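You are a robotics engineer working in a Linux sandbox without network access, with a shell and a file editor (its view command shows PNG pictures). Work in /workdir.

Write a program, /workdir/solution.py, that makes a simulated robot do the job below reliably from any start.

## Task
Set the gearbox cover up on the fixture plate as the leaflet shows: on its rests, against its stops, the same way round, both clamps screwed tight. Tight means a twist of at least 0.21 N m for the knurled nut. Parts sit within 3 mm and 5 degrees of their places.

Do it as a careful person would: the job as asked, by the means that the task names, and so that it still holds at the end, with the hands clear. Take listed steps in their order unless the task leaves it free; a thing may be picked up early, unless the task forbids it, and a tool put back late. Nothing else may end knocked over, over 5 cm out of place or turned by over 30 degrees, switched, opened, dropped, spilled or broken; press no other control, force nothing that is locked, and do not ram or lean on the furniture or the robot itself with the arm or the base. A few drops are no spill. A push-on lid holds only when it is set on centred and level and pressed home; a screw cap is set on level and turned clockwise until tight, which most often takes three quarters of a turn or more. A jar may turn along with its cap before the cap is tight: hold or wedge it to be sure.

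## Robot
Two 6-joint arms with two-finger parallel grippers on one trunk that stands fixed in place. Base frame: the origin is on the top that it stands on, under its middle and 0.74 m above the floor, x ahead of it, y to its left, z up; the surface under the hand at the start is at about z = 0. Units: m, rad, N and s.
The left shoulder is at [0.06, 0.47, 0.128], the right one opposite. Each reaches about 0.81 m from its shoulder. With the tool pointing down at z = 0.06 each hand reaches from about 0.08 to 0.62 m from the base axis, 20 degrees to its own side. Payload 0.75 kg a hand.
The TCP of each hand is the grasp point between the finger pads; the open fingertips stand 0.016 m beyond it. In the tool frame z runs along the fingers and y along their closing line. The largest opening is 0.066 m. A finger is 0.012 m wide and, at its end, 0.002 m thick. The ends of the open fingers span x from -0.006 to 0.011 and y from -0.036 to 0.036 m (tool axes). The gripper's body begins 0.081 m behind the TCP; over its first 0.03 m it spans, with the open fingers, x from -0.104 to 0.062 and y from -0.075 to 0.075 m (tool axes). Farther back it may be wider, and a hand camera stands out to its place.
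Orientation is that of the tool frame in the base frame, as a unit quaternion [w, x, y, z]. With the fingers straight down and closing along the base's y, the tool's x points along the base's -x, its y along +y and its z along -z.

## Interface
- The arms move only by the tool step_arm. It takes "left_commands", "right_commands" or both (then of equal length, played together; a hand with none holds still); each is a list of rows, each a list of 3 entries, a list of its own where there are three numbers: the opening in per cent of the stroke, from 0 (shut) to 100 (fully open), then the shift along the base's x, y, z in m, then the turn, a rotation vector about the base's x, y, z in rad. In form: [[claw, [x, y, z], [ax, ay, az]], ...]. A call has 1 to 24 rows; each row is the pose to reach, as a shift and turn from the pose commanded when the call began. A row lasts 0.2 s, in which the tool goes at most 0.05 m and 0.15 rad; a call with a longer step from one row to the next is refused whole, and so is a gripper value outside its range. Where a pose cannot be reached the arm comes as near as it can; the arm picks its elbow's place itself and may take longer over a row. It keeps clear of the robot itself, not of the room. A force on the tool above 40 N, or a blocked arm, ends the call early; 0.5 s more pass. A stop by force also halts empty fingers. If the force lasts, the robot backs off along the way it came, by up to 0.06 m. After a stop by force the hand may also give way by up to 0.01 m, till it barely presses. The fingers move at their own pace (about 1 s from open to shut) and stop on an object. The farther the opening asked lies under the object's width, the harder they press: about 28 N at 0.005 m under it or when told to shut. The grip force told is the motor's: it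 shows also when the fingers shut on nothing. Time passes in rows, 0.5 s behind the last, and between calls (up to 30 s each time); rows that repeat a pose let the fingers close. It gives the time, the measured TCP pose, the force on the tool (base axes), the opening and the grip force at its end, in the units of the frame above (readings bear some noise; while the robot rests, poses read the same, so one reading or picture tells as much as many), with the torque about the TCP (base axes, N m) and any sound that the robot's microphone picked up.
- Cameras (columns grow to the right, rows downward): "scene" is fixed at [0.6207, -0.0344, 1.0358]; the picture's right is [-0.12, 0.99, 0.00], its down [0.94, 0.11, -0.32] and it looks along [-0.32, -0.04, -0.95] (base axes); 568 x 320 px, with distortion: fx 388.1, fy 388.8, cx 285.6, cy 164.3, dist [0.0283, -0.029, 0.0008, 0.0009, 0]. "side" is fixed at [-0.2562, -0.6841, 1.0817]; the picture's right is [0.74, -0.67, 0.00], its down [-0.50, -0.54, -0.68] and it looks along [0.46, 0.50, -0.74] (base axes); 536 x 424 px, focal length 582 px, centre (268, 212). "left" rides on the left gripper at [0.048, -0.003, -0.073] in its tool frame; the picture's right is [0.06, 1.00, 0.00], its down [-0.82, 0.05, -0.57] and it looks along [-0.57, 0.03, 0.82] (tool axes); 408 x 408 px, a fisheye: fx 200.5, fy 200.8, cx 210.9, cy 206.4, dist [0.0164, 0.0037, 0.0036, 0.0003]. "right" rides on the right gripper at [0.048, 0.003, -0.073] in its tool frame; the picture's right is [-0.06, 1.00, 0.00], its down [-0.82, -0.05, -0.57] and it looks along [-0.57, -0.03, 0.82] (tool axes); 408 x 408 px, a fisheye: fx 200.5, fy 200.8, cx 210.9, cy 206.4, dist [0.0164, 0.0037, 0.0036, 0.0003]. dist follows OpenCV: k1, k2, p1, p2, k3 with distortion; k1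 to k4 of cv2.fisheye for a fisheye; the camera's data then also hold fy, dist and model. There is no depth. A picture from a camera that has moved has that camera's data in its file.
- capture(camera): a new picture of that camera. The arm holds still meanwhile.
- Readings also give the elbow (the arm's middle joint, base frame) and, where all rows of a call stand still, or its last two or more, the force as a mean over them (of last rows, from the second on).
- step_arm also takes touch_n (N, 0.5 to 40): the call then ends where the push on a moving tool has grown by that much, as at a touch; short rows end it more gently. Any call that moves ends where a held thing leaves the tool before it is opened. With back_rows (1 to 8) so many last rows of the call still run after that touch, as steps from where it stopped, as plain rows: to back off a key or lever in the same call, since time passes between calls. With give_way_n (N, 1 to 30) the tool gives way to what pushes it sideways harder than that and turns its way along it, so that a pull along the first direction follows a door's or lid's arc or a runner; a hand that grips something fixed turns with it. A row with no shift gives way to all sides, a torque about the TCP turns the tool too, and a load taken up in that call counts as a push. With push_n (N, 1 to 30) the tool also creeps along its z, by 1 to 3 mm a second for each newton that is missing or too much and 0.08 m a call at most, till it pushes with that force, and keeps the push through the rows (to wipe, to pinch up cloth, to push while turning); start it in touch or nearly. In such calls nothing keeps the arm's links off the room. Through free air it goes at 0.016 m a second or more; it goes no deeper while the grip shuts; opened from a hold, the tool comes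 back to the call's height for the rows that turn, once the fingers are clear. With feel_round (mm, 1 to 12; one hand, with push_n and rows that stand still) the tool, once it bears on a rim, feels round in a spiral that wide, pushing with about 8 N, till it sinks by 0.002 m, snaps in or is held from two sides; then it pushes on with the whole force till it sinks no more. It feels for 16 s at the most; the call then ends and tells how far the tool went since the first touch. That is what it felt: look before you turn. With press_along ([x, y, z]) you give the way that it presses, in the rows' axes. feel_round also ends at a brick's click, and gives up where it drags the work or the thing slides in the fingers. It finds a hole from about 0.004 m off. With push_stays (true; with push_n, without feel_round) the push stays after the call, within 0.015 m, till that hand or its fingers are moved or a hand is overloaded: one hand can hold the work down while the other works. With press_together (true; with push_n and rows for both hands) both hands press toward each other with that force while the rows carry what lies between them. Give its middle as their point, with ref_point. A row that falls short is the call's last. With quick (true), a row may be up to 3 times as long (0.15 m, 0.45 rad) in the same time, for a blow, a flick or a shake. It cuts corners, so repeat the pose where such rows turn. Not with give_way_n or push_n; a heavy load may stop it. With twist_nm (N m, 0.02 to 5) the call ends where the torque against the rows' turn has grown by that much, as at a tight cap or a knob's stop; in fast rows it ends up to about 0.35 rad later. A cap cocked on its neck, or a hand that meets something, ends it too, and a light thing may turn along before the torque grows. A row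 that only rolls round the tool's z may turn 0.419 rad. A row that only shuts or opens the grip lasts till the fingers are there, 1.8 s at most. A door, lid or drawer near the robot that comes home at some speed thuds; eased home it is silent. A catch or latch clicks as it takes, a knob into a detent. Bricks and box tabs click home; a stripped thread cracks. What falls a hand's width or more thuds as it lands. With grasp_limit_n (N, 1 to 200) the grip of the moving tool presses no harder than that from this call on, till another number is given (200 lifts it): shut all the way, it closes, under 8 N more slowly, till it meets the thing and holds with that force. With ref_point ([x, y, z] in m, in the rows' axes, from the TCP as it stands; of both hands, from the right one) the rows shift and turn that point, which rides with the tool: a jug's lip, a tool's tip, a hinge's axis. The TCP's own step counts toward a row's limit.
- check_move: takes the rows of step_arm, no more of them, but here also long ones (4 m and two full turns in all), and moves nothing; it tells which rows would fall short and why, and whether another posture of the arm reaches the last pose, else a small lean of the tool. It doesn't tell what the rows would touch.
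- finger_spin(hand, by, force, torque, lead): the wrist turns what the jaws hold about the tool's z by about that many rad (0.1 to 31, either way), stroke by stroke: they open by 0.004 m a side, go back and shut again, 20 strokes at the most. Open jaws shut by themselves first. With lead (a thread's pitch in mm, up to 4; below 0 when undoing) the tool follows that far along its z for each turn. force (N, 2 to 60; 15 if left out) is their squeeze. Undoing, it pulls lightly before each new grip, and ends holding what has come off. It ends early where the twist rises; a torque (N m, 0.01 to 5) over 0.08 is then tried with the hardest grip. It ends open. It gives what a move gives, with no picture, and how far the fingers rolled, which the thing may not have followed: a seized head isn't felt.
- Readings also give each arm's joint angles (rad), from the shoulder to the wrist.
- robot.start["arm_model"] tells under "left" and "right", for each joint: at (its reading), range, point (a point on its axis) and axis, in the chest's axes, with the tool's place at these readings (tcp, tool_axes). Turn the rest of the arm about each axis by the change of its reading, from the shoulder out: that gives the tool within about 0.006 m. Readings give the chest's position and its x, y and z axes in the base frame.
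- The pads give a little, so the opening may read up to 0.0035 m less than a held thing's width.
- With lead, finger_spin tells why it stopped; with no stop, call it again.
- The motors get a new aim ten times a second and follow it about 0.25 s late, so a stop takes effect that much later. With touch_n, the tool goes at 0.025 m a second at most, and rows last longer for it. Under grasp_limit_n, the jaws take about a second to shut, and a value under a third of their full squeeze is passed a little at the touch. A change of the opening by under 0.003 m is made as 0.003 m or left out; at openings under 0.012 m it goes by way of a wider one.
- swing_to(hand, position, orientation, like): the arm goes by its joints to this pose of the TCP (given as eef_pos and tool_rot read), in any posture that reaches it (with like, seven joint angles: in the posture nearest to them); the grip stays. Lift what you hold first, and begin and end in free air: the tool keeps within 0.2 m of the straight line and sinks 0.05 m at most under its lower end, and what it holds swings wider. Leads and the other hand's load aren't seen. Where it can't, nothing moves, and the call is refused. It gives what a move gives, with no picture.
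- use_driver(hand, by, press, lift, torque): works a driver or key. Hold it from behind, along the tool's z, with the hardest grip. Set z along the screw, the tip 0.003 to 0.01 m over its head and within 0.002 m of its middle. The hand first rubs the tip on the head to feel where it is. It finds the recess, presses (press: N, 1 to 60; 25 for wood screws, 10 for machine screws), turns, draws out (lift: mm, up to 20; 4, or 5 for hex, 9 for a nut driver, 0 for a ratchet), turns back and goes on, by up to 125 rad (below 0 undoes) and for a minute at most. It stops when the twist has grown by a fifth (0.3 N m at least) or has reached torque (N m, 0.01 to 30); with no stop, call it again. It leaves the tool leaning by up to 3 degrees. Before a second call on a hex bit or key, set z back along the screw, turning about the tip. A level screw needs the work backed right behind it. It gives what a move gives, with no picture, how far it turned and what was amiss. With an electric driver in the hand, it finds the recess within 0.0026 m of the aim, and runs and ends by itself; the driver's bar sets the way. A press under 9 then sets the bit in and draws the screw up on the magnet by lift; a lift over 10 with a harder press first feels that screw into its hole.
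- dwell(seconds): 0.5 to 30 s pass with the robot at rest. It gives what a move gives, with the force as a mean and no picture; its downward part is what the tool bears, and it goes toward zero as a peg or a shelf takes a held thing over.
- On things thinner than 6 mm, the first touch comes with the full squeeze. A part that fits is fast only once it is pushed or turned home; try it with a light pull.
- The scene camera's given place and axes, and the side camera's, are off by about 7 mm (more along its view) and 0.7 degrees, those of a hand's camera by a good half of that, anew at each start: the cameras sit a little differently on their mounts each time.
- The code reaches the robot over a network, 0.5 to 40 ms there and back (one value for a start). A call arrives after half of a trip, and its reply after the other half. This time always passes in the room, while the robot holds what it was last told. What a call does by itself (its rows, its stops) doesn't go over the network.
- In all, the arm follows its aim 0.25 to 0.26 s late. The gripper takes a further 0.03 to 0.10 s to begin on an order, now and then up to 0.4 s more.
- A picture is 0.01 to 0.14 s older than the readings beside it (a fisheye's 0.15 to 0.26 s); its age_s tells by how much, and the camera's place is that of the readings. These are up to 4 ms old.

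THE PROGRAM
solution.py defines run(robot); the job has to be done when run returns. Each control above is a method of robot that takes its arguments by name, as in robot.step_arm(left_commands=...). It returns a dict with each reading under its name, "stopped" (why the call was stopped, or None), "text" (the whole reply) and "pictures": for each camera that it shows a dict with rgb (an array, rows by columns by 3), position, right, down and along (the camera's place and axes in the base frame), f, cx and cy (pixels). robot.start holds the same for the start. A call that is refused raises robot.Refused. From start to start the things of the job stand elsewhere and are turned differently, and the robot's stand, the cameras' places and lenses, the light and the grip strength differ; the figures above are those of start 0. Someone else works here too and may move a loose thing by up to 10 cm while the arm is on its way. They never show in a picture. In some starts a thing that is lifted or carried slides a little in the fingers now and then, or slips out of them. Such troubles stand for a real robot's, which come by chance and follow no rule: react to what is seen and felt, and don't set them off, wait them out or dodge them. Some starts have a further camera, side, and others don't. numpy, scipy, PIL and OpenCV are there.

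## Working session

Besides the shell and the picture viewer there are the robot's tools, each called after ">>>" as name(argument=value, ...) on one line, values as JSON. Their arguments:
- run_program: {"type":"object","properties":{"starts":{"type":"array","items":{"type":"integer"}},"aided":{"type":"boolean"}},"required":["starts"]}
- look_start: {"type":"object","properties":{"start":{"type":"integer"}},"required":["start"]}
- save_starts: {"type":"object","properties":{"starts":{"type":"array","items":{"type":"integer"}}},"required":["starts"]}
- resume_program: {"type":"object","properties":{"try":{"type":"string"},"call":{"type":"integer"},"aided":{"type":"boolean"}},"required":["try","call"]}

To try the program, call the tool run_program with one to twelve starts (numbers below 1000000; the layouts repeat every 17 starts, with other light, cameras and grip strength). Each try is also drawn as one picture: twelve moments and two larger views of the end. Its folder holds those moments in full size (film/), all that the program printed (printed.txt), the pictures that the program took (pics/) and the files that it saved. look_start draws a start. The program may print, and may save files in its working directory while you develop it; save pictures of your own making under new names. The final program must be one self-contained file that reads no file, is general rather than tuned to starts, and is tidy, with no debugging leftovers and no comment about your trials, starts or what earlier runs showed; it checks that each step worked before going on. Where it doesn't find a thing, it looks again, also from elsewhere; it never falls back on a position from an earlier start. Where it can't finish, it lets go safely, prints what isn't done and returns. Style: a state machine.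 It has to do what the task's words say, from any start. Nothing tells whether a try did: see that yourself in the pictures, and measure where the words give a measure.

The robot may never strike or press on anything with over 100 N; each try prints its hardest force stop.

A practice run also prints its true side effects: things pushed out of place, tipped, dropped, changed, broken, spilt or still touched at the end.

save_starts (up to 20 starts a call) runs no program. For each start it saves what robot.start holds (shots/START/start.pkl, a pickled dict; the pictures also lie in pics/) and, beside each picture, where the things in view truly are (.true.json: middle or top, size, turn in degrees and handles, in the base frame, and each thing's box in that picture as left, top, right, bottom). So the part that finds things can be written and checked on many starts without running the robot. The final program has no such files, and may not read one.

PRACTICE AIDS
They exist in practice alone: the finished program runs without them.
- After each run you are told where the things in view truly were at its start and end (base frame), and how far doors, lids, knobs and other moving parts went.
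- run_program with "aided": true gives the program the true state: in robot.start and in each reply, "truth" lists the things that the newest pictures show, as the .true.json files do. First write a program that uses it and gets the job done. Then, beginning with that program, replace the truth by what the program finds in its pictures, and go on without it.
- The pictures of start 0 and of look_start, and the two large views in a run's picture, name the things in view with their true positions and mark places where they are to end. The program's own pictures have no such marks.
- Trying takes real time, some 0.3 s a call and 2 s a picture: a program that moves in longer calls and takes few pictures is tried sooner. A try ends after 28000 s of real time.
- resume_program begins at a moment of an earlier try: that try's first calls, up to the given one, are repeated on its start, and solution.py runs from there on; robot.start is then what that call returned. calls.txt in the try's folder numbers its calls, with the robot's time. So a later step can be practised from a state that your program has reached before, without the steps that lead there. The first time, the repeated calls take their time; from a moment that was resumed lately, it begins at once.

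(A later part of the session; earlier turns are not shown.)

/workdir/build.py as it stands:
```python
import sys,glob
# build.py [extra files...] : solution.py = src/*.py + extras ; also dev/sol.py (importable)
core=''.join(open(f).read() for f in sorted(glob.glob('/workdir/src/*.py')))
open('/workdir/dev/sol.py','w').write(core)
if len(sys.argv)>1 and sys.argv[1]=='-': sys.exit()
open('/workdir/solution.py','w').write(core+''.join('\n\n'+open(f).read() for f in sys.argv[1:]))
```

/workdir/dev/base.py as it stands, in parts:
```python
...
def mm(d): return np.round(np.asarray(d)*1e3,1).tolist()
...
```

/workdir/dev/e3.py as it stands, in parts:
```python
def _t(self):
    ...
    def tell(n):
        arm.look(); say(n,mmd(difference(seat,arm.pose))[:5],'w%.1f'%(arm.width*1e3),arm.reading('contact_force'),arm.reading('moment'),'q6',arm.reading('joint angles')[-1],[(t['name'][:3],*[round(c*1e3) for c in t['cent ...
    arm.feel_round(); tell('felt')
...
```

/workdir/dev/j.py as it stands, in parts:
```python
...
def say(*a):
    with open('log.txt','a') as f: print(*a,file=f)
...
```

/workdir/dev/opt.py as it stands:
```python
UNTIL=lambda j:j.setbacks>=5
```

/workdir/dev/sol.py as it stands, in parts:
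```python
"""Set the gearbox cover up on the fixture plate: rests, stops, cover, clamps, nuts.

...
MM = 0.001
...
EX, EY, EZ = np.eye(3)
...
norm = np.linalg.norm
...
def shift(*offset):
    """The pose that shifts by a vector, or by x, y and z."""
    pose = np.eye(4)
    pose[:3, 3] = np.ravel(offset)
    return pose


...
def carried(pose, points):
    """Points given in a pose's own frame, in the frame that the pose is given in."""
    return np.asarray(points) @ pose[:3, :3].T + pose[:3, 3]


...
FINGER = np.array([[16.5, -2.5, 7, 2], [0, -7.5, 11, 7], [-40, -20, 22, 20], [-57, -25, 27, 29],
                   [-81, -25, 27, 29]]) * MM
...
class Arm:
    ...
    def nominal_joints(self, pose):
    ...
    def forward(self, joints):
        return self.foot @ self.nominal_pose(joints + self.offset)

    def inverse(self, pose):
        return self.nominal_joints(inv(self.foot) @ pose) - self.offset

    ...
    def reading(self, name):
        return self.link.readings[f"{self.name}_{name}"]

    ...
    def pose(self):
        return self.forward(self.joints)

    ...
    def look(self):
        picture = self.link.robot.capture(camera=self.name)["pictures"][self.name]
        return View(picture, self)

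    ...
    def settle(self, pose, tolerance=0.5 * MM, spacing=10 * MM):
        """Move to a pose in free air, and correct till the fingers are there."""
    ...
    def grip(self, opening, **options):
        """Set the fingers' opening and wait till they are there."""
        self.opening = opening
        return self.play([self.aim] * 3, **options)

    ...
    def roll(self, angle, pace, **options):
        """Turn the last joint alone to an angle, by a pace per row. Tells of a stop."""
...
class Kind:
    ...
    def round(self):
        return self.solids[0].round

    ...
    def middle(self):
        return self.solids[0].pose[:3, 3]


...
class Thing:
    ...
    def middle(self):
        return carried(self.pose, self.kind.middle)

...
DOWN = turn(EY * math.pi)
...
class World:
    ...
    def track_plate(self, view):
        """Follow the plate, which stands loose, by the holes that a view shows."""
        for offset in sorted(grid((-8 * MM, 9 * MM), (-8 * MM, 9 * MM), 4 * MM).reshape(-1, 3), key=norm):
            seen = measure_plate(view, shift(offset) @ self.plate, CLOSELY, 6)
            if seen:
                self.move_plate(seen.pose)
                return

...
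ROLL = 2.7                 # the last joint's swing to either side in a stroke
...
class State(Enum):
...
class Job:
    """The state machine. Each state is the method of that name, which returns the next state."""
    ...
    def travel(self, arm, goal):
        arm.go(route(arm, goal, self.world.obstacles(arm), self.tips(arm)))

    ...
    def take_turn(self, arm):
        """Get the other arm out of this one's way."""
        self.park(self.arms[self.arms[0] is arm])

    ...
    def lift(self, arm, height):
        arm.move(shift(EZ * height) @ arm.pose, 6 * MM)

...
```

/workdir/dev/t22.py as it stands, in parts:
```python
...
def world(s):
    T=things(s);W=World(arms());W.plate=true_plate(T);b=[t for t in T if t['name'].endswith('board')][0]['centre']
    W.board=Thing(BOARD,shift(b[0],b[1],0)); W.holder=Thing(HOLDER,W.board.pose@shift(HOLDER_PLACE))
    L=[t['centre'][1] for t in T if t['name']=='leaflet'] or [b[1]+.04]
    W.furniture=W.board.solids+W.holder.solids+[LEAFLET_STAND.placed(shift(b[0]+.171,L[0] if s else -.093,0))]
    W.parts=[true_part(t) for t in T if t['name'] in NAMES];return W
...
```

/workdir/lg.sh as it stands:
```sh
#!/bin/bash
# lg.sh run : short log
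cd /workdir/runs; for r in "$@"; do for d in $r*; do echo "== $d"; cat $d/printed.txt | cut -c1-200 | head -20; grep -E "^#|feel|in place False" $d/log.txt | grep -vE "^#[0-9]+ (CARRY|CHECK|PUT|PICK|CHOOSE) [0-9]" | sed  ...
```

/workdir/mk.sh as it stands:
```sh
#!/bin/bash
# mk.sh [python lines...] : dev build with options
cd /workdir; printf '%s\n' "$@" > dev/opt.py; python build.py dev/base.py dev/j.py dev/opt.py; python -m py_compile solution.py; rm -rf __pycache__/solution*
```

View /workdir/runs/021_start2/film.png

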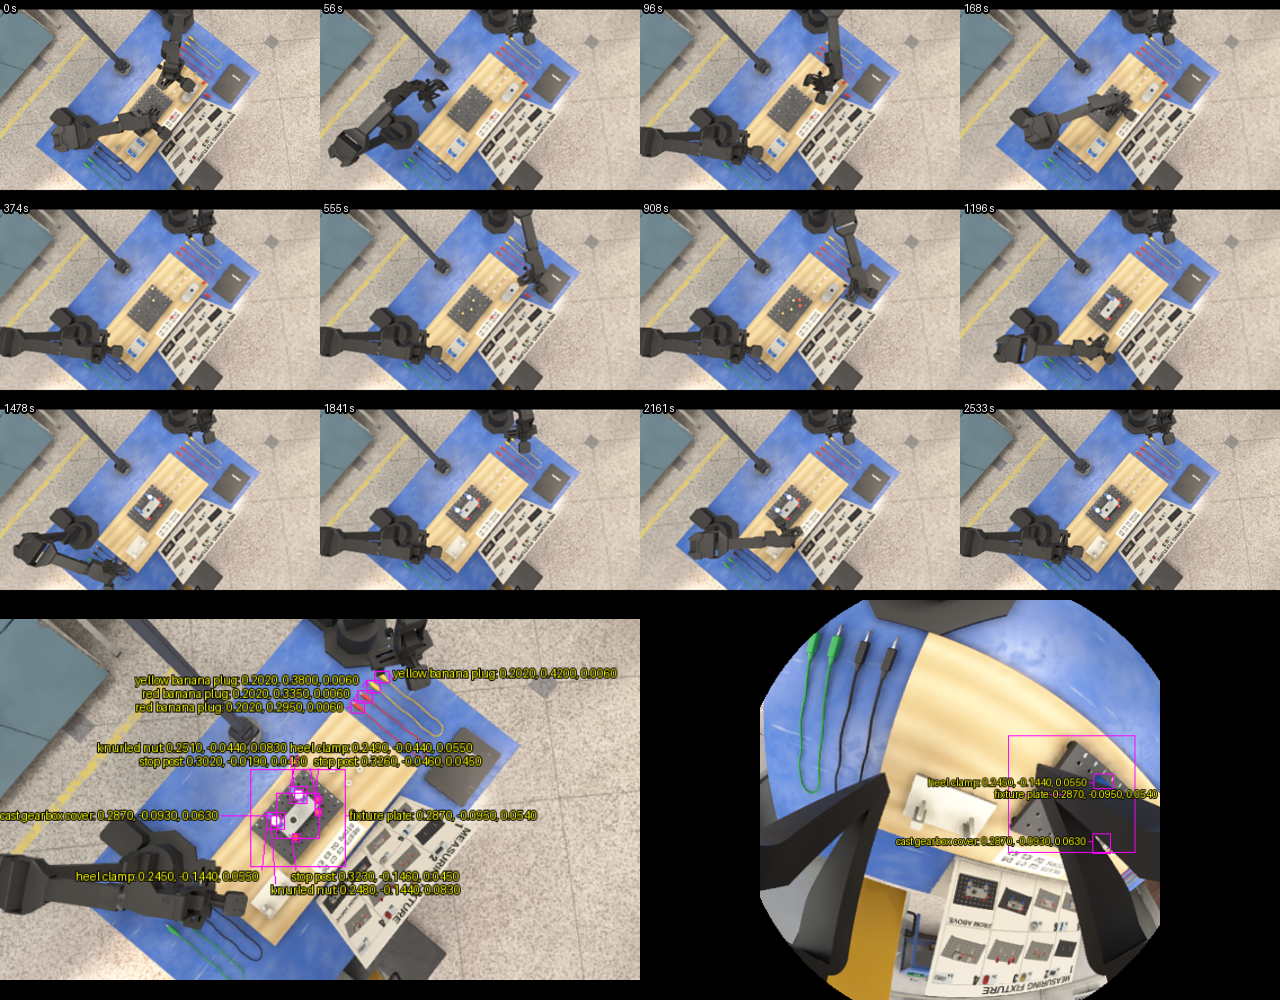

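```bash
cd /workdir; W=150 ./lg.sh 021_start2 | tail -n +4
```

```text
#0 CALIBRATE t=115 [-2.6, -0.4, 0.0, 0.0, 0.0, 0.3]
#52 SURVEY t=173 cover(419,141,20 t0 s0.74) clamp(378,-278,58 t0 s0.81) clamp(379,-358,58 t0 s0.70) stop(445,241,38 t0 s0.70) stop(428,-45,38 t0 s0.60
#77 INSPECT t=222 rest at C3 <- rest(369,254,30 t0 s0.80) L0>L0 site 0.6 err[0.8, -0.4, 0.1] t0/0
#108 INSPECT t=300 rest at C7 <- rest(291,244,29 t0 s0.80) L0>L0 stage[227.0, 10.7, 42.0] 2.1 err[1.0, -0.1, -0.1] t0/0
#174 INSPECT t=443 rest at D5 <- rest(301,211,20 t86 s0.63) L105>R0 site 2.8 err[-0.1, 0.5, 0.1] t86/90
#194 HAND_OVER t=520 
#222 INSPECT t=567 stop at D2 <- stop(445,241,38 t0 s0.93) L0>L0 site 0.3 err[0.9, -0.4, 0.2] t0/0
#257 INSPECT t=653 stop at E3 <- stop(427,-45,38 t0 s0.84) R8>R8 site 0.4 err[0.0, 0.3, 0.7] t0/0
#291 INSPECT t=732 stop at E7 <- stop(516,200,9 t91 s0.83) L105>R0 site 2.6 err[0.2, -0.7, 1.0] t91/90
#313 HAND_OVER SETBACK t=777 
#315 RECOVER t=793 
#321 SURVEY t=874 cover(419,141,20 t0 s0.68) clamp(379,-358,58 t0 s0.78) clamp(378,-278,59 t0 s0.73) stop(509,225,10 t89 s0.69) nut(290,-395,22 t0 s0.
#353 INSPECT t=924 stop at E7 <- stop(510,225,9 t90 s0.77) L105>R0 site 4.3 err[0.8, -0.2, -0.6] t90/90
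#372 HAND_OVER t=993 
#404 INSPECT t=1036 cover <- cover(419,141,20 t0 s0.78) L16>L16 site 2.0 err[0.9, -0.4, -0.0] t0/0
#443 INSPECT t=1107 clamp at B3 <- clamp(379,-358,58 t0 s0.84) R0>R0 site 0.3 err[-0.2, 0.2, 0.0] t0/0
#481 INSPECT t=1171 clamp at B7 <- clamp(378,-278,58 t0 s0.82) R0>R0 site 0.3 err[-0.6, -0.4, 0.2] t0/0
#517 INSPECT t=1265 nut at B3 <- nut(290,-395,21 t0 s0.78) R0>R0 site 0.0 err[-0.1, 0.1, -0.8] t0/0
#549 TIGHTEN t=1443 
#621 INSPECT t=1488 nut at B7 <- nut(360,-456,13 t90 s0.59) R45>R45 stage[179.7, -49.6, 22.0] 6.3 err[0.6, 0.2, 0.1] t90/90
#678 TIGHTEN SETBACK t=1754 
#745 RECOVER t=1762 
#751 SURVEY t=1829 nut(415,-286,25 t85 s0.40)
#781 INSPECT t=1858 nut at B7 <- nut(415,-286,25 t85 s0.40) None err[171.2, -144.1, -57.5] t85/0
#790 INSPECT t=1901 nut at B7 <- nut(480,-195,26 t57 s0.45) R105>L0 stage[179.3, 30.4, 22.0] 6.3 err[231.5, -53.9, -57.7] t57/0
#796 INSPECT t=1943 nut at B7 <- nut(466,-97,25 t90 s0.58) R45>R45 stage[179.8, -69.6, 22.0] 4.2 err[220.1, -55.6, -57.3] t90/0
#802 INSPECT t=1986 nut at B7 <- nut(371,-156,47 t135 s0.57) R150>L0 stage[179.3, 30.4, 22.0] 4.7 err[124.0, -14.2, -33.6] t135/0
#809 INSPECT t=2003 nut at B7 <- nut(485,-174,14 t46 s0.67) None err[237.4, -32.3, -70.7] t46/0
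#816 INSPECT t=2045 nut at B7 <- nut(371,-126,47 t129 s0.36) R150>L0 stage[179.3, 30.4, 22.0] 4.8 err[123.2, 15.6, -34.0] t129/0
#822 INSPECT t=2086 nut at B7 <- nut(474,-170,26 t50 s0.67) None err[226.7, -28.5, -58.4] t50/0
#828 INSPECT t=2129 nut at B7 <- nut(424,-297,34 t51 s0.58) R45>R45 stage[179.7, -49.6, 22.0] 3.9 err[179.9, -155.4, -50.1] t51/0
#834 INSPECT t=2171 nut at B7 <- nut(371,-196,47 t132 s0.52) R150>L0 stage[179.3, 30.4, 22.0] 4.7 err[123.0, -54.3, -33.7] t132/0
#840 INSPECT t=2190 nut at B7 <- nut(485,-181,13 t55 s0.46) None err[237.1, -39.6, -70.5] t55/0
#847 INSPECT t=2214 nut at B7 <- nut(406,-259,25 t101 s0.57) None err[160.2, -119.2, -57.0] t101/0
#855 INSPECT t=2235 nut at B7 <- nut(356,-198,26 t64 s0.35) None err[112.2, -56.3, -57.7] t64/0
#862 INSPECT t=2285 nut at B7 <- nut(474,-225,24 t39 s0.49) R45>R45 stage[179.8, -69.6, 22.0] 3.3 err[226.3, -83.7, -60.8] t39/0
#870 INSPECT t=2304 nut at B7 <- nut(376,-101,46 t35 s0.51) R0>R0 site 0.6 err[131.7, 40.8, -38.8] t35/0
#877 INSPECT t=2320 nut at B7 <- nut(484,-159,14 t51 s0.63) None err[236.2, -17.3, -70.5] t51/0
#883 INSPECT t=2344 nut at B7 <- nut(403,-255,25 t138 s0.64) None err[156.3, -114.9, -55.5] t138/0
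#891 INSPECT t=2391 nut at B7 <- nut(488,-227,14 t60 s0.35) None err[239.6, -85.9, -70.1] t60/0
#899 INSPECT t=2413 nut at B7 <- nut(379,-282,33 t90 s0.45) None err[134.4, -141.6, -49.1] t90/0
#907 INSPECT t=2436 nut at B7 <- nut(298,-204,25 t57 s0.35) None err[52.4, -63.6, -58.4] t57/0
#914 INSPECT t=2453 nut at B7 <- nut(245,-142,85 t0 s0.71) R0>R0 site 0.0 err[-0.8, 0.8, 0.5] t0/0
#920 TIGHTEN t=2528 
#973 FINISH t=2533 
```

```bash
cd /workdir/runs && for d in 021_*; do echo $d $(stat -c %y $d/cp_0000* | cut -c12-19) $(stat -c %y $d/log.txt | cut -c12-19) pics $(grep -c capture $d/calls.txt) cpu $(grep -oE "[0-9]+s cpu" $d/log.txt | awk '{s+=$1}END{print s}'); done; grep -hE "s cpu" 021_start{7,15,1}/log.txt | sed -E 's/ SETBACK//' | awk '{s[$2]+=$3;n[$2]++}END{for(k in s)print k,n[k],s[k]}'; awk '/^#642|^#643|^#644|^#645/,0' 021_start2/log.txt | head -0; sed -n '/^#621 INSPECT/,/^#745/p' 021_start2/log.txt | cut -c1-170
```

```text
021_start1 17:51:14 18:24:10 pics 139 cpu 300
021_start15 17:51:14 18:21:09 pics 130 cpu 289
021_start2 17:51:14 18:47:35 pics 223 cpu 893
021_start7 17:51:14 18:18:12 pics 123 cpu 194
RECOVER 1 0
CHOOSE 50 227
CALIBRATE 3 16
HAND_OVER 2 4
TIGHTEN 6 6
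CARRY 40 66
INSPECT 35 307
PICK 38 0
CHECK 38 0
PUT 38 1
SURVEY 4 156
FINISH 3 0
#621 INSPECT 35s cpu t=1488 nut at B7 <- nut(360,-456,13 t90 s0.59) R45>R45 stage[179.7, -49.6, 22.0] 6.3 err[0.6, 0.2, 0.1] t90/90
    #631+1 grip right 36 -> 36.0 
    #632+2 settle [0.5, 0.6, 0.9, -0.1, -0.0, 0.0]
    #634+1 settle [0.0, 0.1, 1.0, -0.1, 0.1, -0.2]
    #635+1 grip right 0 -> 25.1 
    #637 in hand [0.6, -0.1, 10.5] change [0.0, -0.1, 0.0, 0.0, 0.0, -0.0] err[-0.6, 0.3, 0.2] t90/90
#628 PICK 0s cpu t=1535 
#638 CARRY 30s cpu t=1535 nut at B7 <- nut(360,-456,13 t90 s0.59) R45>R45 stage[179.7, -49.6, 22.0] 3.4
    #641+2 settle [0.2, -0.8, -0.4, -0.1, -0.1, 0.1]
    #644 in hand [1.1, -0.1, 10.9] change [0.4, -0.0, 0.4, 0.0, -0.0, -0.0] err[-2.2, -0.3, 1.3] t0/2
    #644+4 settle [-0.0, -0.4, -0.1, -0.2, -0.1, 0.3]
    #648+1 lower aim -5 at [1.0, 1.3, 0.8, 0.3, -0.4, 0.0] F [-0.3, -3.0, 9.1]
    #650+1 grip right 42 -> 42.2 
#638 PUT 1s cpu t=1590 
    #652+1 grip right 66 -> 66.0 
    #654 in place True 0.78 [1.5, 1.2, 0.7] tilt 0.1 
#652 CHECK 0s cpu t=1591 
#654 CHOOSE 5s cpu t=1591 nut at B7 <- nut(181,-48,22 t0 s0.78) R0>R0 site 0.0
    #656+1 grip right 42 -> 41.8 
    #657+2 settle [-0.0, -0.0, -0.2, 0.0, 0.1, -0.0]
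    #659+1 settle [-0.2, -0.5, -0.6, 0.1, 0.0, -0.1]
    #660+1 grip right 0 -> 25.1 
    #662 in hand [-0.3, -0.0, 9.7] change [0.1, -0.0, 0.0, 0.0, 0.0, 0.0] err[-0.9, 0.7, 0.1] t0/0
#654 PICK 1s cpu t=1609 
#663 CARRY 0s cpu t=1609 nut at B7 <- nut(181,-48,22 t0 s0.78) R0>R0 site 0.0
    #664+1 settle [1.1, 0.1, -0.5, 0.1, 0.3, 0.1]
    #666 in hand [-0.3, -0.0, 9.8] change [-0.0, 0.0, 0.0, 0.0, 0.0, -0.0] err[-0.6, 0.1, 1.0] t0/0
    #666 plate [-0.6, -0.6, -0.0]
    #666+5 settle [-0.3, 0.8, 0.5, 0.2, -0.2, -0.0]
    #671+1 lower aim 6 at [-0.8, -0.0, 8.5, 0.0, 0.1, 0.1] F [-1.0, 0.6, 14.9]
    #672+1 lower aim 2 at [0.2, 0.2, 7.4, 0.4, -0.1, 0.1] F [-0.3, 0.7, 18.0]
    #674+1 grip right 42 -> 42.2 
#663 PUT 0s cpu t=1626 
    #676+1 grip right 66 -> 66.0 
    #678 plate [-0.5, 0.2, 0.0]
    #678 in place True 0.79 [-0.3, 0.3, 0.1] tilt 0.1 
#676 CHECK 0s cpu t=1628 
#678 CHOOSE 0s cpu t=1628 nut at B7 <- nut(252,-138,93 t0 s0.79) R0>R0 site 0.0
    #681 plate [0.5, 0.2, -0.0]
    #681+2 settle [0.5, 0.3, 0.5, 0.1, -0.2, 0.1]
    #683+5 settle [0.2, 0.1, -1.1, -0.2, 0.1, -0.2]
    #688+1 grip right 0 -> 27.0 
    #689+1 roll 2.70  w27.0 [252.2, -139.0, 100.4]
    #691+1 grip right 39 -> 38.7 
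    #693+5 settle [0.3, 1.8, 0.8, -0.2, -0.0, -0.1]
    #698+1 grip right 0 -> 26.7 
    #699+1 roll 2.69  w25.1 [252.3, -138.8, 97.8]
    #701+1 grip right 39 -> 39.1 
    #703+1 settle [0.2, 0.6, 0.5, 0.0, -0.2, 0.1]
    #704+1 grip right 0 -> 25.1 
    #705+1 roll 2.69  w25.1 [252.1, -138.8, 98.8]
    #707+1 grip right 39 -> 39.1 
    #709+2 settle [-0.6, -0.2, 0.2, 0.2, -0.0, -0.2]
    #711+1 grip right 0 -> 25.7 
    #712+1 roll 2.69  w25.1 [252.4, -137.7, 98.6]
    #714+1 grip right 39 -> 39.1 
    #716+2 settle [-0.2, -0.4, -0.9, -0.1, -0.1, -0.1]
    #718+1 grip right 0 -> 25.4 
    #719+1 roll 2.69  w25.1 [252.2, -138.6, 99.6]
    #721+1 grip right 39 -> 39.1 
    #723+3 settle [0.4, 0.1, -0.2, 0.2, -0.1, -0.1]
    #726+1 grip right 0 -> 25.7 
    #727+1 roll 2.69  w25.1 [252.4, -138.2, 98.7]
    #729+1 grip right 39 -> 39.1 
    #731+1 settle [0.3, 0.0, 0.9, 0.5, -0.1, -0.1]
    #732+1 grip right 0 -> 25.7 
    #733+1 roll 2.69  w25.1 [252.2, -138.1, 97.9]
    #735+1 grip right 39 -> 39.1 
    #737+1 settle [0.3, 0.0, -0.4, -0.0, 0.0, 0.1]
    #738+1 grip right 0 -> 25.7 
    #739+1 roll -0.89 stopped in row 9 (right hand): the torque grew by the amount w21.4 [256.9, -148.0, 99.2]
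    #741+1 grip right 39 -> 39.4 
    #743+1 settle [0.3, -0.1, -0.6, -0.2, 0.2, 0.3]
    #744+1 grip right 0 -> 22.3 
#678 TIGHTEN SETBACK 0s cpu t=1754 
    #746+1 grip right 33 -> 33.5 
    #751 plate [-5.2, -5.1, -1.9]
#745 RECOVER 0s cpu t=1762 
```

```bash
cd /workdir/runs && for d in 021_*; do echo $d; grep -E "roll.*(stopped|torque)|TIGHTEN|in place.*" $d/log.txt | awk '/roll|TIGHTEN/' | cut -c1-150 | sed 's/the torque grew by the amount/TQ/; s/stopped in //'; done; grep -A1 -E "^#(73[3-4]|739|740|741) " 021_start2/replies.txt | sed -E 's/left_[a-z_ ]+: [^|]+\|//g' | cut -c1-520
```

```text
021_start1
    #578+1 roll -2.32 row 3 (left hand): TQ  w25.1 [306.4, 12.5, 99.5]
    #585+1 roll -2.34 row 8 (left hand): TQ  w24.8 [307.0, 14.4, 99.7]
#506 TIGHTEN 1s cpu t=1336 
    #681+1 roll -2.34 row 3 (right hand): TQ w25.1 [308.0, -86.2, 98.4]
    #687+1 roll -2.41 row 8 (right hand): TQ w24.8 [309.6, -85.5, 99.8]
#625 TIGHTEN 1s cpu t=1528 
021_start15
    #531+1 roll 2.63 row 24 (right hand): the torque grew by the amoun w25.0 [303.7, -36.8, 98.0]
    #539+1 roll -2.66 row 3 (right hand): TQ w26.0 [304.2, -36.6, 100.6]
#482 TIGHTEN 1s cpu t=1192 
    #634+1 roll -2.53 row 3 (right hand): TQ w25.1 [305.4, -136.8, 100.2]
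    #642+1 roll -2.54 row 5 (right hand): TQ w25.0 [305.0, -137.1, 100.1]
#575 TIGHTEN 1s cpu t=1378 
021_start2
    #602+1 roll 2.28 row 23 (right hand): the torque grew by the amoun w25.4 [250.8, -37.6, 98.8]
    #612+1 roll -2.39 row 9 (right hand): TQ w25.1 [253.5, -37.8, 99.9]
#549 TIGHTEN 1s cpu t=1443 
    #739+1 roll -0.89 row 9 (right hand): TQ w21.4 [256.9, -148.0, 99.2]
#678 TIGHTEN SETBACK 0s cpu t=1754 
    #925+1 roll -2.23 row 3 (right hand): TQ w25.1 [244.3, -142.6, 98.3]
    #943+1 roll -2.17 row 3 (right hand): TQ w25.1 [244.9, -142.5, 98.7]
    #957+1 roll -2.04 row 4 (right hand): TQ w24.2 [254.3, -142.6, 99.2]
    #964+1 roll -2.66 row 3 (right hand): TQ w26.0 [245.4, -142.1, 99.3]
#920 TIGHTEN 1s cpu t=2528 
021_start7
    #524+1 roll -2.11 row 4 (right hand): TQ w24.8 [284.0, -130.3, 98.5]
    #531+1 roll -2.54 row 5 (right hand): TQ w26.0 [284.8, -129.7, 99.6]
#474 TIGHTEN 1s cpu t=1081 
    #632+1 roll -1.82 row 5 (right hand): TQ w24.8 [383.1, -132.2, 101.3]
    #642+1 roll -2.59 row 4 (right hand): TQ w24.8 [383.8, -132.8, 99.3]
#567 TIGHTEN 1s cpu t=1275 
#733 step_arm {'right_commands': '3 rows claw 0 to [0.0, 0.0, 0.0, 0.0, 0.0, 0.0]'}
   clock: 1730.7 |          right_eef_pos: [0.2543, -0.1393, 0.0968] | right_tool_rot: [-0.002, 0.955, 0.296, 0.003] | right_contact_force: [5.8, 12.6, -0.2] | right_mean force: [5.55, 11.06, 0.04] | right_moment: [-0.23, 0.09, 0.01] | right_width: 0.0257 | right_gripper_force: 22.8 | right_joint angles: [1.04, 0.161, 0.0, 1.817, -0.002, 1.157, -2.702] | right_elbow: [0.1137, -0.3782, 0.415] | right joints allow a turn about the tool's z of: [5.76, -0.349] | chest position: [0.0001, 0.0002, 0.1282] | chest axes: [[
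#734 step_arm {'right_commands': '24 rows claw 0 to [0.0, 0.0, 0.0, 7.2, 8.9, -309.2]', 'twist_nm': 0.26}
   clock: 1736.1 |         right_eef_pos: [0.2537, -0.139, 0.0957] | right_tool_rot: [-0.001, 0.733, 0.68, 0.006] | right_contact_force: [5.8, 11.8, -0.8] | right_moment: [-0.17, 0.21, 0.03] | right_width: 0.0251 | right_gripper_force: 23.1 | right_joint angles: [1.042, 0.157, 0.0, 1.822, -0.002, 1.148, 2.688] | right_elbow: [0.113, -0.3789, 0.4152] | right joints allow a turn about the tool's z of: [0.349, -5.76] | chest position: [0.0001, 0.0002, 0.1282] | chest axes: [[1.0, 0.0, -0.0001], [0.0, 1.0, 0.0], [0.000
--
#739 step_arm {'right_commands': '3 rows claw 0 to [0.0, 0.0, 0.0, 0.0, 0.0, 0.0]'}
   clock: 1744.6 |          right_eef_pos: [0.2546, -0.1391, 0.0971] | right_tool_rot: [0.0, 0.955, 0.297, 0.0] | right_contact_force: [-3.8, -4.5, -0.4] | right_mean force: [-4.4, -5.5, -0.45] | right_moment: [0.02, 0.02, 0.02] | right_width: 0.0257 | right_gripper_force: 23.1 | right_joint angles: [1.038, 0.164, 0.0, 1.808, 0.0, 1.168, -2.705] | right_elbow: [0.1148, -0.3771, 0.4141] | right joints allow a turn about the tool's z of: [5.76, -0.349] | chest position: [0.0001, 0.0002, 0.1282] | chest axes: [[1.0, 0
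#740 step_arm {'right_commands': '24 rows claw 0 to [0.0, 0.0, 0.0, 3.3, 3.4, -309.5]', 'twist_nm': 0.26}
   clock: 1747.6 |         right_eef_pos: [0.2584, -0.1489, 0.097] | right_tool_rot: [0.015, 0.818, -0.574, 0.009] | right_contact_force: [0.8, 0.2, -1.2] | right_moment: [-0.19, 0.23, 0.14] | right_width: 0.0214 | right_gripper_force: 22.9 | right_joint angles: [1.026, 0.164, 0.0, 1.81, -0.019, 1.199, -0.885] | right_elbow: [0.1161, -0.3779, 0.414] | right joints allow a turn about the tool's z of: [3.84, -2.094] | chest position: [0.0001, 0.0002, 0.1282] | chest axes: [[1.0, 0.0, 0.0], [0.0, 1.0, 0.0], [0.0, 0.0,
#741 swing_to {'hand': 'right', 'position': [0.2592364918584233, -0.146970953368913, 0.10593922328888963], 'orientation': [0.00225118506247797, 0.8181595315939557, -0.5749411143301456, 0.007254521345085438], 'like': [1.026, 0.164, 0.0, 1.81, -0.019, 1.199, -0.885]}
   clock: 1748.3 |         right_eef_pos: [0.2585, -0.149, 0.097] | right_tool_rot: [0.015, 0.819, -0.573, 0.01] | right_contact_force: [0.7, -0.2, -4.4] | right_moment: [0.15, -0.01, 0.16] | right_width: 0.0214 | right_gripper_force: 23.0 | right_joint angles: [1.026, 0.164, 0.0, 1.81, -0.019, 1.199, -0.888] | right_elbow: [0.1161, -0.3779, 0.414] | chest position: [0.0001, 0.0002, 0.1282] | chest axes: [[1.0, 0.0, 0.0], [0.0, 1.0, 0.0], [0.0, 0.0, 1.0]]
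```

```bash
cd /workdir && W=130 ./lg.sh 021_start7 021_start15 021_start1 | grep -vE "^#[0-9]+ (TIGHTEN|FINISH)"; cd runs; grep -h "in place" 021*/log.txt | awk '{print $5}' | sort -n | head -12 | tr '\n' ' '
```

```text
== 021_start7
#0 CALIBRATE t=103 [-2.3, 0.1, 0.0, 0.0, 0.0, 0.7]
#49 SURVEY t=164 cover(419,145,21 t0 s0.61) clamp(380,-275,58 t0 s0.81) clamp(381,-354,58 t0 s0.72) stop(331,27,37 t0 s0.85) stop(
#74 INSPECT t=214 rest at C3 <- rest(301,184,30 t0 s0.76) L16>L16 site 2.2 err[1.7, 1.0, 0.6] t0/0
#111 INSPECT t=279 rest at C7 <- rest(367,239,30 t0 s0.73) L0>L0 stage[236.3, -29.2, 42.0] 2.2 err[2.3, 0.4, 0.4] t0/0
#173 INSPECT t=400 rest at D5 <- rest(274,144,29 t0 s0.67) L16>L16 site 2.2 err[1.3, 1.4, -1.0] t0/0
#206 INSPECT t=461 stop at D2 <- stop(406,257,38 t0 s0.87) L8>L8 site 1.2 err[2.1, 0.4, 0.4] t0/0
#240 INSPECT t=524 stop at E3 <- stop(305,217,39 t0 s0.93) L8>L8 site 0.7 err[1.7, 0.6, 1.2] t0/0
    #270+2 feel_round 
#278 INSPECT t=601 stop at E7 <- stop(331,26,38 t0 s0.91) R8>R8 site 0.4 err[0.1, 0.3, 0.0] t0/0
#314 INSPECT t=675 cover <- cover(418,143,21 t0 s0.45) L0>L0 stage[179.2, 73.4, 21.0] 2.3 err[0.8, -1.2, 0.1] t0/0
#381 INSPECT t=802 clamp at B3 <- clamp(380,-275,57 t0 s0.82) R0>R0 site 0.3 err[-0.5, 0.2, -0.1] t0/0
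#411 INSPECT t=857 clamp at B7 <- clamp(381,-355,57 t0 s0.83) R0>R0 site 0.3 err[-0.4, 0.2, -0.3] t0/0
#441 INSPECT t=910 nut at B3 <- nut(383,-420,21 t0 s0.76) R0>R0 site 0.0 err[-0.5, 0.3, -0.8] t0/0
#540 INSPECT t=1095 nut at B7 <- nut(467,-345,21 t0 s0.74) R0>R0 site 0.0 err[-0.5, -0.1, -0.9] t0/0
== 021_start15
#0 CALIBRATE t=98 [-0.8, -0.3, 0.0, 0.0, 0.0, 0.6]
#48 SURVEY t=157 cover(472,144,21 t0 s0.58) clamp(432,-275,58 t0 s0.70) clamp(433,-355,57 t0 s0.69) stop(379,248,38 t0 s0.80) stop
#74 INSPECT t=207 rest at C3 <- rest(409,164,30 t0 s0.67) L16>L16 site 2.0 err[83.7, -8.3, 0.1] t0/180
#82 INSPECT t=231 rest at C3 <- rest(495,241,30 t0 s0.78) L16>L16 site 2.0 err[1.9, -0.8, 0.7] t0/0
#115 INSPECT t=291 rest at C7 <- rest(326,215,30 t0 s0.76) L0>L0 stage[278.9, -12.4, 42.0] 2.2 err[1.3, -0.6, 0.5] t0/0
    #139+2 feel_round 
    #166+2 feel_round 
#174 INSPECT t=432 rest at D5 <- rest(326,171,20 t179 s0.71) L180>R0 site 2.5 err[0.7, -0.3, 0.7] t179/180
#190 HAND_OVER t=514 
#224 INSPECT t=565 stop at D2 <- stop(379,247,39 t0 s0.92) L8>L8 site 0.5 err[1.7, -0.1, 1.4] t0/0
#259 INSPECT t=624 stop at E3 <- stop(418,260,39 t0 s0.92) L16>L16 site 1.5 err[2.0, -0.4, 1.2] t0/0
#294 INSPECT t=689 stop at E7 <- stop(454,-52,38 t0 s0.88) R8>R8 site 0.7 err[-0.2, 0.5, 0.1] t0/0
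#332 INSPECT t=777 cover <- cover(470,143,21 t0 s0.73) L0>L0 stage[231.0, 112.9, 21.0] 3.7 err[0.8, -1.1, 0.3] t0/0
#395 INSPECT t=918 clamp at B3 <- clamp(432,-275,57 t0 s0.81) R0>R0 site 0.3 err[-0.0, 0.4, -0.2] t0/0
#425 INSPECT t=977 clamp at B7 <- clamp(433,-355,57 t0 s0.83) R0>R0 site 0.3 err[0.1, 0.1, -0.1] t0/0
#451 INSPECT t=1030 nut at B3 <- nut(389,-423,21 t0 s0.80) R0>R0 site 0.0 err[0.6, 0.2, -0.5] t0/0
#547 INSPECT t=1206 nut at B7 <- nut(328,-372,22 t0 s0.76) R0>R0 site 0.0 err[0.5, -0.0, -0.5] t0/0
== 021_start1
CHOOSE: no stop is in sight
#0 CALIBRATE t=110 [2.1, 1.2, 0.0, 0.0, 0.0, 0.4]
#51 SURVEY t=168 cover(473,194,20 t0 s0.62) clamp(432,-225,58 t0 s0.74) clamp(432,-305,58 t0 s0.70) stop(343,236,37 t0 s0.80) stop
#75 INSPECT t=217 rest at C3 <- rest(328,163,30 t0 s0.83) L0>L0 site 0.2 err[0.7, 0.4, 0.5] t0/0
#108 INSPECT t=299 rest at C7 <- rest(328,193,30 t0 s0.80) L0>L0 stage[281.8, -11.6, 42.0] 2.1 err[0.5, 0.2, -0.4] t0/0
    #134+2 feel_round 
#171 INSPECT t=456 rest at D5 <- rest(377,212,19 t90 s0.56) L105>R0 site 2.7 err[0.3, 0.5, -0.5] t90/90
#189 HAND_OVER t=551 
    #216+2 feel_round 
#224 INSPECT t=608 stop at D2 <- stop(343,236,38 t0 s0.92) L0>L0 site 0.1 err[0.8, 0.3, 0.0] t0/0
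#263 INSPECT t=679 stop at E3 <- stop(405,311,37 t0 s0.92) L8>L8 site 0.4 err[1.0, 0.4, -0.2] t0/0
#294 INSPECT t=749 stop at E7 <- stop(422,346,13 t75 s0.45) L105>R0 site 3.0 err[69.9, 312.7, -32.5] t75/0
#301 CHOOSE SETBACK t=749 stop at E7 <- stop(422,346,13 t75 s0.45) L105>R0 site 3.0
#301 RECOVER t=766 
#304 SURVEY t=849 cover(473,194,20 t0 s0.75) clamp(433,-225,58 t0 s0.74) clamp(433,-305,58 t0 s0.64) stop(459,-28,38 t0 s0.78) nut
#337 INSPECT t=899 stop at E7 <- stop(459,-28,38 t0 s0.88) R8>R8 site 1.2 err[0.1, 0.4, 0.2] t0/0
#371 INSPECT t=959 cover <- cover(473,194,20 t0 s0.78) L16>L16 site 1.5 err[0.7, 0.1, -0.2] t0/0
#413 INSPECT t=1032 clamp at B3 <- clamp(433,-225,57 t0 s0.84) R0>R0 site 0.5 err[-0.3, 0.4, -0.3] t0/0
#447 INSPECT t=1086 clamp at B7 <- clamp(433,-305,57 t0 s0.81) R0>R0 site 0.3 err[-0.7, 0.7, -0.6] t0/0
#474 INSPECT t=1139 nut at B3 <- nut(396,-374,20 t0 s0.69) R0>R0 site 0.5 err[-0.4, 0.9, -1.6] t0/0
#594 INSPECT t=1358 nut at B7 <- nut(325,-315,21 t0 s0.73) R0>R0 site 0.0 err[-0.3, 0.8, -1.2] t0/0
== 021_start15
#0 CALIBRATE t=98 [-0.8, -0.3, 0.0, 0.0, 0.0, 0.6]
#48 SURVEY t=157 cover(472,144,21 t0 s0.58) clamp(432,-275,58 t0 s0.70) clamp(433,-355,57 t0 s0.69) stop(379,248,38 t0 s0.80) stop
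#74 INSPECT t=207 rest at C3 <- rest(409,164,30 t0 s0.67) L16>L16 site 2.0 err[83.7, -8.3, 0.1] t0/180
#82 INSPECT t=231 rest at C3 <- rest(495,241,30 t0 s0.78) L16>L16 site 2.0 err[1.9, -0.8, 0.7] t0/0
#115 INSPECT t=291 rest at C7 <- rest(326,215,30 t0 s0.76) L0>L0 stage[278.9, -12.4, 42.0] 2.2 err[1.3, -0.6, 0.5] t0/0
    #139+2 feel_round 
    #166+2 feel_round 
#174 INSPECT t=432 rest at D5 <- rest(326,171,20 t179 s0.71) L180>R0 site 2.5 err[0.7, -0.3, 0.7] t179/180
#190 HAND_OVER t=514 
#224 INSPECT t=565 stop at D2 <- stop(379,247,39 t0 s0.92) L8>L8 site 0.5 err[1.7, -0.1, 1.4] t0/0
#259 INSPECT t=624 stop at E3 <- stop(418,260,39 t0 s0.92) L16>L16 site 1.5 err[2.0, -0.4, 1.2] t0/0
#294 INSPECT t=689 stop at E7 <- stop(454,-52,38 t0 s0.88) R8>R8 site 0.7 err[-0.2, 0.5, 0.1] t0/0
#332 INSPECT t=777 cover <- cover(470,143,21 t0 s0.73) L0>L0 stage[231.0, 112.9, 21.0] 3.7 err[0.8, -1.1, 0.3] t0/0
#395 INSPECT t=918 clamp at B3 <- clamp(432,-275,57 t0 s0.81) R0>R0 site 0.3 err[-0.0, 0.4, -0.2] t0/0
#425 INSPECT t=977 clamp at B7 <- clamp(433,-355,57 t0 s0.83) R0>R0 site 0.3 err[0.1, 0.1, -0.1] t0/0
#451 INSPECT t=1030 nut at B3 <- nut(389,-423,21 t0 s0.80) R0>R0 site 0.0 err[0.6, 0.2, -0.5] t0/0
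#547 INSPECT t=1206 nut at B7 <- nut(328,-372,22 t0 s0.76) R0>R0 site 0.0 err[0.5, -0.0, -0.5] t0/0
0.36 0.54 0.57 0.62 0.68 0.70 0.70 0.73 0.73 0.75 0.75 0.76 
```

```bash
cd /workdir/dev && cat > tq.py <<'E'
import sys,re
def replies(run):
    txt=open(f'/workdir/runs/{run}/replies.txt').read().split('\n'); out=[]
    for a,b in zip(txt[::2],txt[1::2]):
        R={}
        for f in b.split(' | '):
            if ':' in f:
                k,v=f.strip().split(':',1)
                try: R[k]=eval(v)
                except Exception: R[k]=v
        out.append((int(a[1:].split()[0]),a,b,R))
    return out
if __name__=='__main__':
  for run in sys.argv[1:]:
    print(run); prev=None
    for n,a,b,R in replies(run):
        if 'twist_nm' in a:
            h='left' if 'left_commands' in a else 'right'; P=prev
            st=re.search(r'stopped in row (\d+)',b); rows=re.search(r"'(\d+) rows",a).group(1)
            if st or int(rows)<20: print(' ',n,rows,'stop',st and st.group(1),'q6 %.2f'%R[h+'_joint angles'][6],'Mz',P[h+'_moment'][2],'->',R[h+'_moment'][2],'F',R[h+'_contact_force'],'grip',R[h+'_gripper_force'],'w',R[h+'_width'],'moved',[round(1e3*(x-y),1) for x,y in zip(R[h+'_eef_pos'],P[h+'_eef_pos'])],R.get('sound',''))
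        if R: prev=R
E
python tq.py 021_start2 021_start7 021_start1 021_start15; grep -h -o "sound[^|]*" ../runs/021*/replies.txt | sort | uniq -c
```

```text
021_start2
  603 24 stop 23 q6 2.28 Mz 0.03 -> -0.08 F [-1.6, -3.5, -1.0] grip 22.9 w 0.0254 moved [-1.0, 0.8, -0.8] 
  613 9 stop 9 q6 -2.39 Mz -0.06 -> -0.02 F [-2.0, -3.4, -3.2] grip 22.7 w 0.0251 moved [1.3, 0.7, -0.1] 
  740 24 stop 9 q6 -0.89 Mz 0.02 -> 0.14 F [0.8, 0.2, -1.2] grip 22.9 w 0.0214 moved [3.8, -9.8, -0.1] 
  926 24 stop 3 q6 -2.23 Mz 0.01 -> -0.18 F [1.1, 1.3, 1.5] grip 22.6 w 0.0251 moved [-0.7, 0.1, -0.4] 
  934 9 stop None q6 -2.31 Mz 0.01 -> 0.14 F [-3.5, -8.7, -0.3] grip 22.7 w 0.0251 moved [2.9, 0.2, 0.1] 
  944 24 stop 3 q6 -2.17 Mz 0.04 -> -0.16 F [-0.7, 0.5, 4.0] grip 23.0 w 0.0251 moved [-0.4, 0.0, 0.2] 
  950 9 stop None q6 -2.32 Mz 0.07 -> 0.11 F [3.4, -2.9, -0.2] grip 22.9 w 0.0248 moved [4.8, 0.5, 0.2] 
  958 24 stop 4 q6 -2.04 Mz 0.09 -> -0.2 F [0.8, 1.8, -0.8] grip 23.1 w 0.0242 moved [8.2, -0.8, 0.2] 
  965 9 stop 3 q6 -2.66 Mz 0.07 -> 0.0 F [1.0, 1.8, 0.0] grip 22.5 w 0.026 moved [0.3, 0.1, 0.0] 
021_start7
  525 24 stop 4 q6 -2.11 Mz -0.04 -> -0.25 F [-0.5, -1.0, 0.3] grip 33.0 w 0.0248 moved [-0.1, 0.0, -0.2] 
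  532 9 stop 5 q6 -2.54 Mz 0.09 -> -0.1 F [1.7, 2.4, -3.8] grip 33.2 w 0.026 moved [0.2, 0.2, 0.0] 
  633 24 stop 5 q6 -1.82 Mz -0.04 -> -0.28 F [-1.3, 0.8, 1.5] grip 32.9 w 0.0248 moved [-0.8, 0.6, 0.2] 
  643 9 stop 4 q6 -2.59 Mz -0.06 -> -0.13 F [3.0, 3.4, 3.3] grip 32.8 w 0.0248 moved [-0.2, 0.1, 0.1] 
021_start1
  579 24 stop 3 q6 2.32 Mz 0.0 -> -0.13 F [-0.1, -0.7, 0.8] grip 32.6 w 0.0251 moved [-0.5, -0.2, 0.3] 
  586 8 stop 8 q6 2.34 Mz 0.0 -> -0.14 F [2.0, -4.6, 2.4] grip 32.9 w 0.0248 moved [0.1, 0.8, 0.4] 
  682 24 stop 3 q6 -2.34 Mz 0.01 -> 0.02 F [-0.6, -1.3, -3.5] grip 33.0 w 0.0251 moved [0.8, 0.4, -0.1] 
  688 9 stop 8 q6 -2.41 Mz -0.04 -> -0.14 F [-1.8, -3.2, -1.5] grip 33.3 w 0.0248 moved [1.7, 0.7, 0.1] 
021_start15
  532 24 stop 24 q6 2.63 Mz 0.01 -> -0.13 F [-0.6, 1.0, 0.6] grip 32.0 w 0.025 moved [-0.2, 0.0, -1.0] 
  540 9 stop 3 q6 -2.66 Mz 0.13 -> 0.02 F [1.9, 2.4, 0.5] grip 31.7 w 0.026 moved [0.2, 0.3, 0.0] 
  635 24 stop 3 q6 -2.53 Mz 0.07 -> -0.08 F [-0.7, -0.7, 0.7] grip 31.7 w 0.0251 moved [0.7, 0.3, 0.1] 
  643 9 stop 5 q6 -2.54 Mz -0.12 -> -0.04 F [-0.7, -1.6, 0.1] grip 31.6 w 0.025 moved [-0.6, 0.0, 0.1] 
```

```bash
cd /workdir && cat > dev/e4.py <<'E'
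def nut_yaw(j,arm):
    r=j.link.robot.capture(camera=arm.name); T=r.get('truth') or []
    n=[t for t in T if t['name']=='knurled nut' and norm(np.array(t['centre'][:2])-j.site.middle[:2])<.02]
    o=[(t['name'][:5],t['yaw']) for t in T if t['name'] in('fixture plate','heel clamp')]
    return (n[0]['yaw'],mm(n[0]['centre'])) if n else None,o
def rep(j,arm,tag,look=True):
    say(tag,'aim %.2f q6 %.3f'%(arm.nominal_joints(arm.aim)[5],arm.joints[5]),'Mz',arm.reading('moment')[2],'F',arm.reading('contact_force'),'w %.1f'%(arm.width*1e3),mm(arm.pose[:3,3]),nut_yaw(j,arm) if look else '')
def tighten(self):
    site, opening = self.site, 39 * MM
    def stroke_start(arm,a=-ROLL):
        joints = arm.inverse(shift(carried(site.pose, EZ * (FINGER[0, 0] + 7 * MM))) @ DOWN)
        return arm.forward(np.r_[joints[:5], a])
    arm = min(self.arms, key=lambda arm: norm(arm.shoulder - site.middle))
    self.take_turn(arm); arm.opening = opening
    self.travel(arm, shift(EZ * 24 * MM) @ stroke_start(arm)); self.world.track_plate(arm.look())
    arm.settle(shift(EZ * 22 * MM) @ stroke_start(arm), 1.5 * MM)
    for k in range(6):
        arm.settle(stroke_start(arm), 0.8 * MM); arm.grip(0.0); arm.roll(ROLL,0.23); rep(self,arm,'stroke')
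        arm.grip(opening); arm.roll(-ROLL,0.4)
    arm.settle(stroke_start(arm), 0.8 * MM); arm.grip(0.0); arm.roll(0.9,0.23); rep(self,arm,'pre')
    for a in np.arange(1.05,2.75,0.15): arm.roll(a,0.05); rep(self,arm,'fw')
    arm.grip(opening); rep(self,arm,'open'); arm.roll(0,0.4)
    arm.settle(stroke_start(arm,0), 0.8 * MM); arm.grip(0.0); rep(self,arm,'grip')
    for a in np.arange(0.05,0.6,0.05): arm.roll(a,0.05); rep(self,arm,'fw')
    arm.grip(opening); rep(self,arm,'open')
    arm.settle(stroke_start(arm,0), 0.8 * MM); arm.grip(0.0); rep(self,arm,'grip')
    for a in np.arange(-0.05,-0.6,-0.05): arm.roll(a,0.05); rep(self,arm,'bw')
    arm.grip(opening); self.lift(arm,.03)
    return State.DONE
Job.tighten=tighten
E
./mk.sh "RESUME='021_start2/cp_0549_TIGHTEN.pkl'" "exec(open('/workdir/dev/e4.py').read())"; ls runs/021_start2/cp_0549*
```

```text
runs/021_start2/cp_0549_CHOOSE.pkl
runs/021_start2/cp_0549_TIGHTEN.pkl
```

>>> resume_program(try="021_start2", call=549, aided=true)

```text
start 2: the program ran to its end; ended at 1462 s after 142 calls; force stops 0; side effects: none; picture: runs/022_start2/film.png
truly, at the start (base frame, m): fixture plate middle [0.292, -0.09, 0.054], turned -90.0 degrees; rest button middle [0.31, 0.208, 0.02], turned 66.0 degrees; rest button middle [0.294, 0.243, 0.025], turned 81.0 degrees; rest button middle [0.373, 0.253, 0.025], turned 48.0 degrees; stop post middle [0.43, -0.048, 0.033], turned 140.0 degrees; stop post middle [0.449, 0.24, 0.033], turned -163.0 degrees; stop post middle [0.515, 0.199, 0.009], turned 90.0 degrees; cast gearbox cover middle [0.422, 0.14, 0.025], turned 93.0 degrees; heel clamp middle [0.38, -0.28, 0.041], turned -90.0 degrees; heel clamp middle [0.38, -0.36, 0.041], turned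 -90.0 degrees; knurled nut middle [0.291, -0.397, 0.02], turned 130.0 degrees; knurled nut middle [0.359, -0.456, 0.013], turned 32.0 degrees; measuring fixture kit board middle [0.322, -0.09, 0.012], turned -90.0 degrees; clamp holder middle [0.382, -0.32, 0.036], turned -90.0 degrees; leaflet middle [0.589, -0.05, 0.133], turned -90.0 degrees; red banana plug middle [0.202, 0.295, 0.006], turned -90.0 degrees
truly, at the end (base frame, m): fixture plate middle [0.292, -0.09, 0.054], turned -90.0 degrees; rest button middle [0.305, -0.09, 0.037], turned -169.0 degrees; rest button middle [0.28, -0.14, 0.037], turned -26.0 degrees; rest button middle [0.28, -0.04, 0.037], turned 78.0 degrees; stop post middle [0.33, -0.04, 0.045], turned -171.0 degrees; stop post middle [0.305, -0.014, 0.046], turned 168.0 degrees; stop post middle [0.33, -0.14, 0.045], turned 80.0 degrees; cast gearbox cover middle [0.293, -0.088, 0.063], turned -90.0 degrees; heel clamp middle [0.252, -0.141, 0.055], turned -90.0 degrees; heel clamp middle [0.253, -0.04, 0.055], turned -90.0 degrees; knurled nut middle [0.255, -0.04, 0.083], turned 164.0 degrees; knurled nut middle [0.359, -0.456, 0.013], turned 32.0 degrees; measuring fixture kit board middle [0.322, -0.09, 0.012], turned -90.0 degrees; yellow banana plug middle [0.202, 0.38, 0.006], turned -90.0 degrees; red banana plug middle [0.202, 0.335, 0.006], turned -90.0 degrees; yellow banana plug middle [0.202, 0.42, 0.006], turned -90.0 degrees
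```

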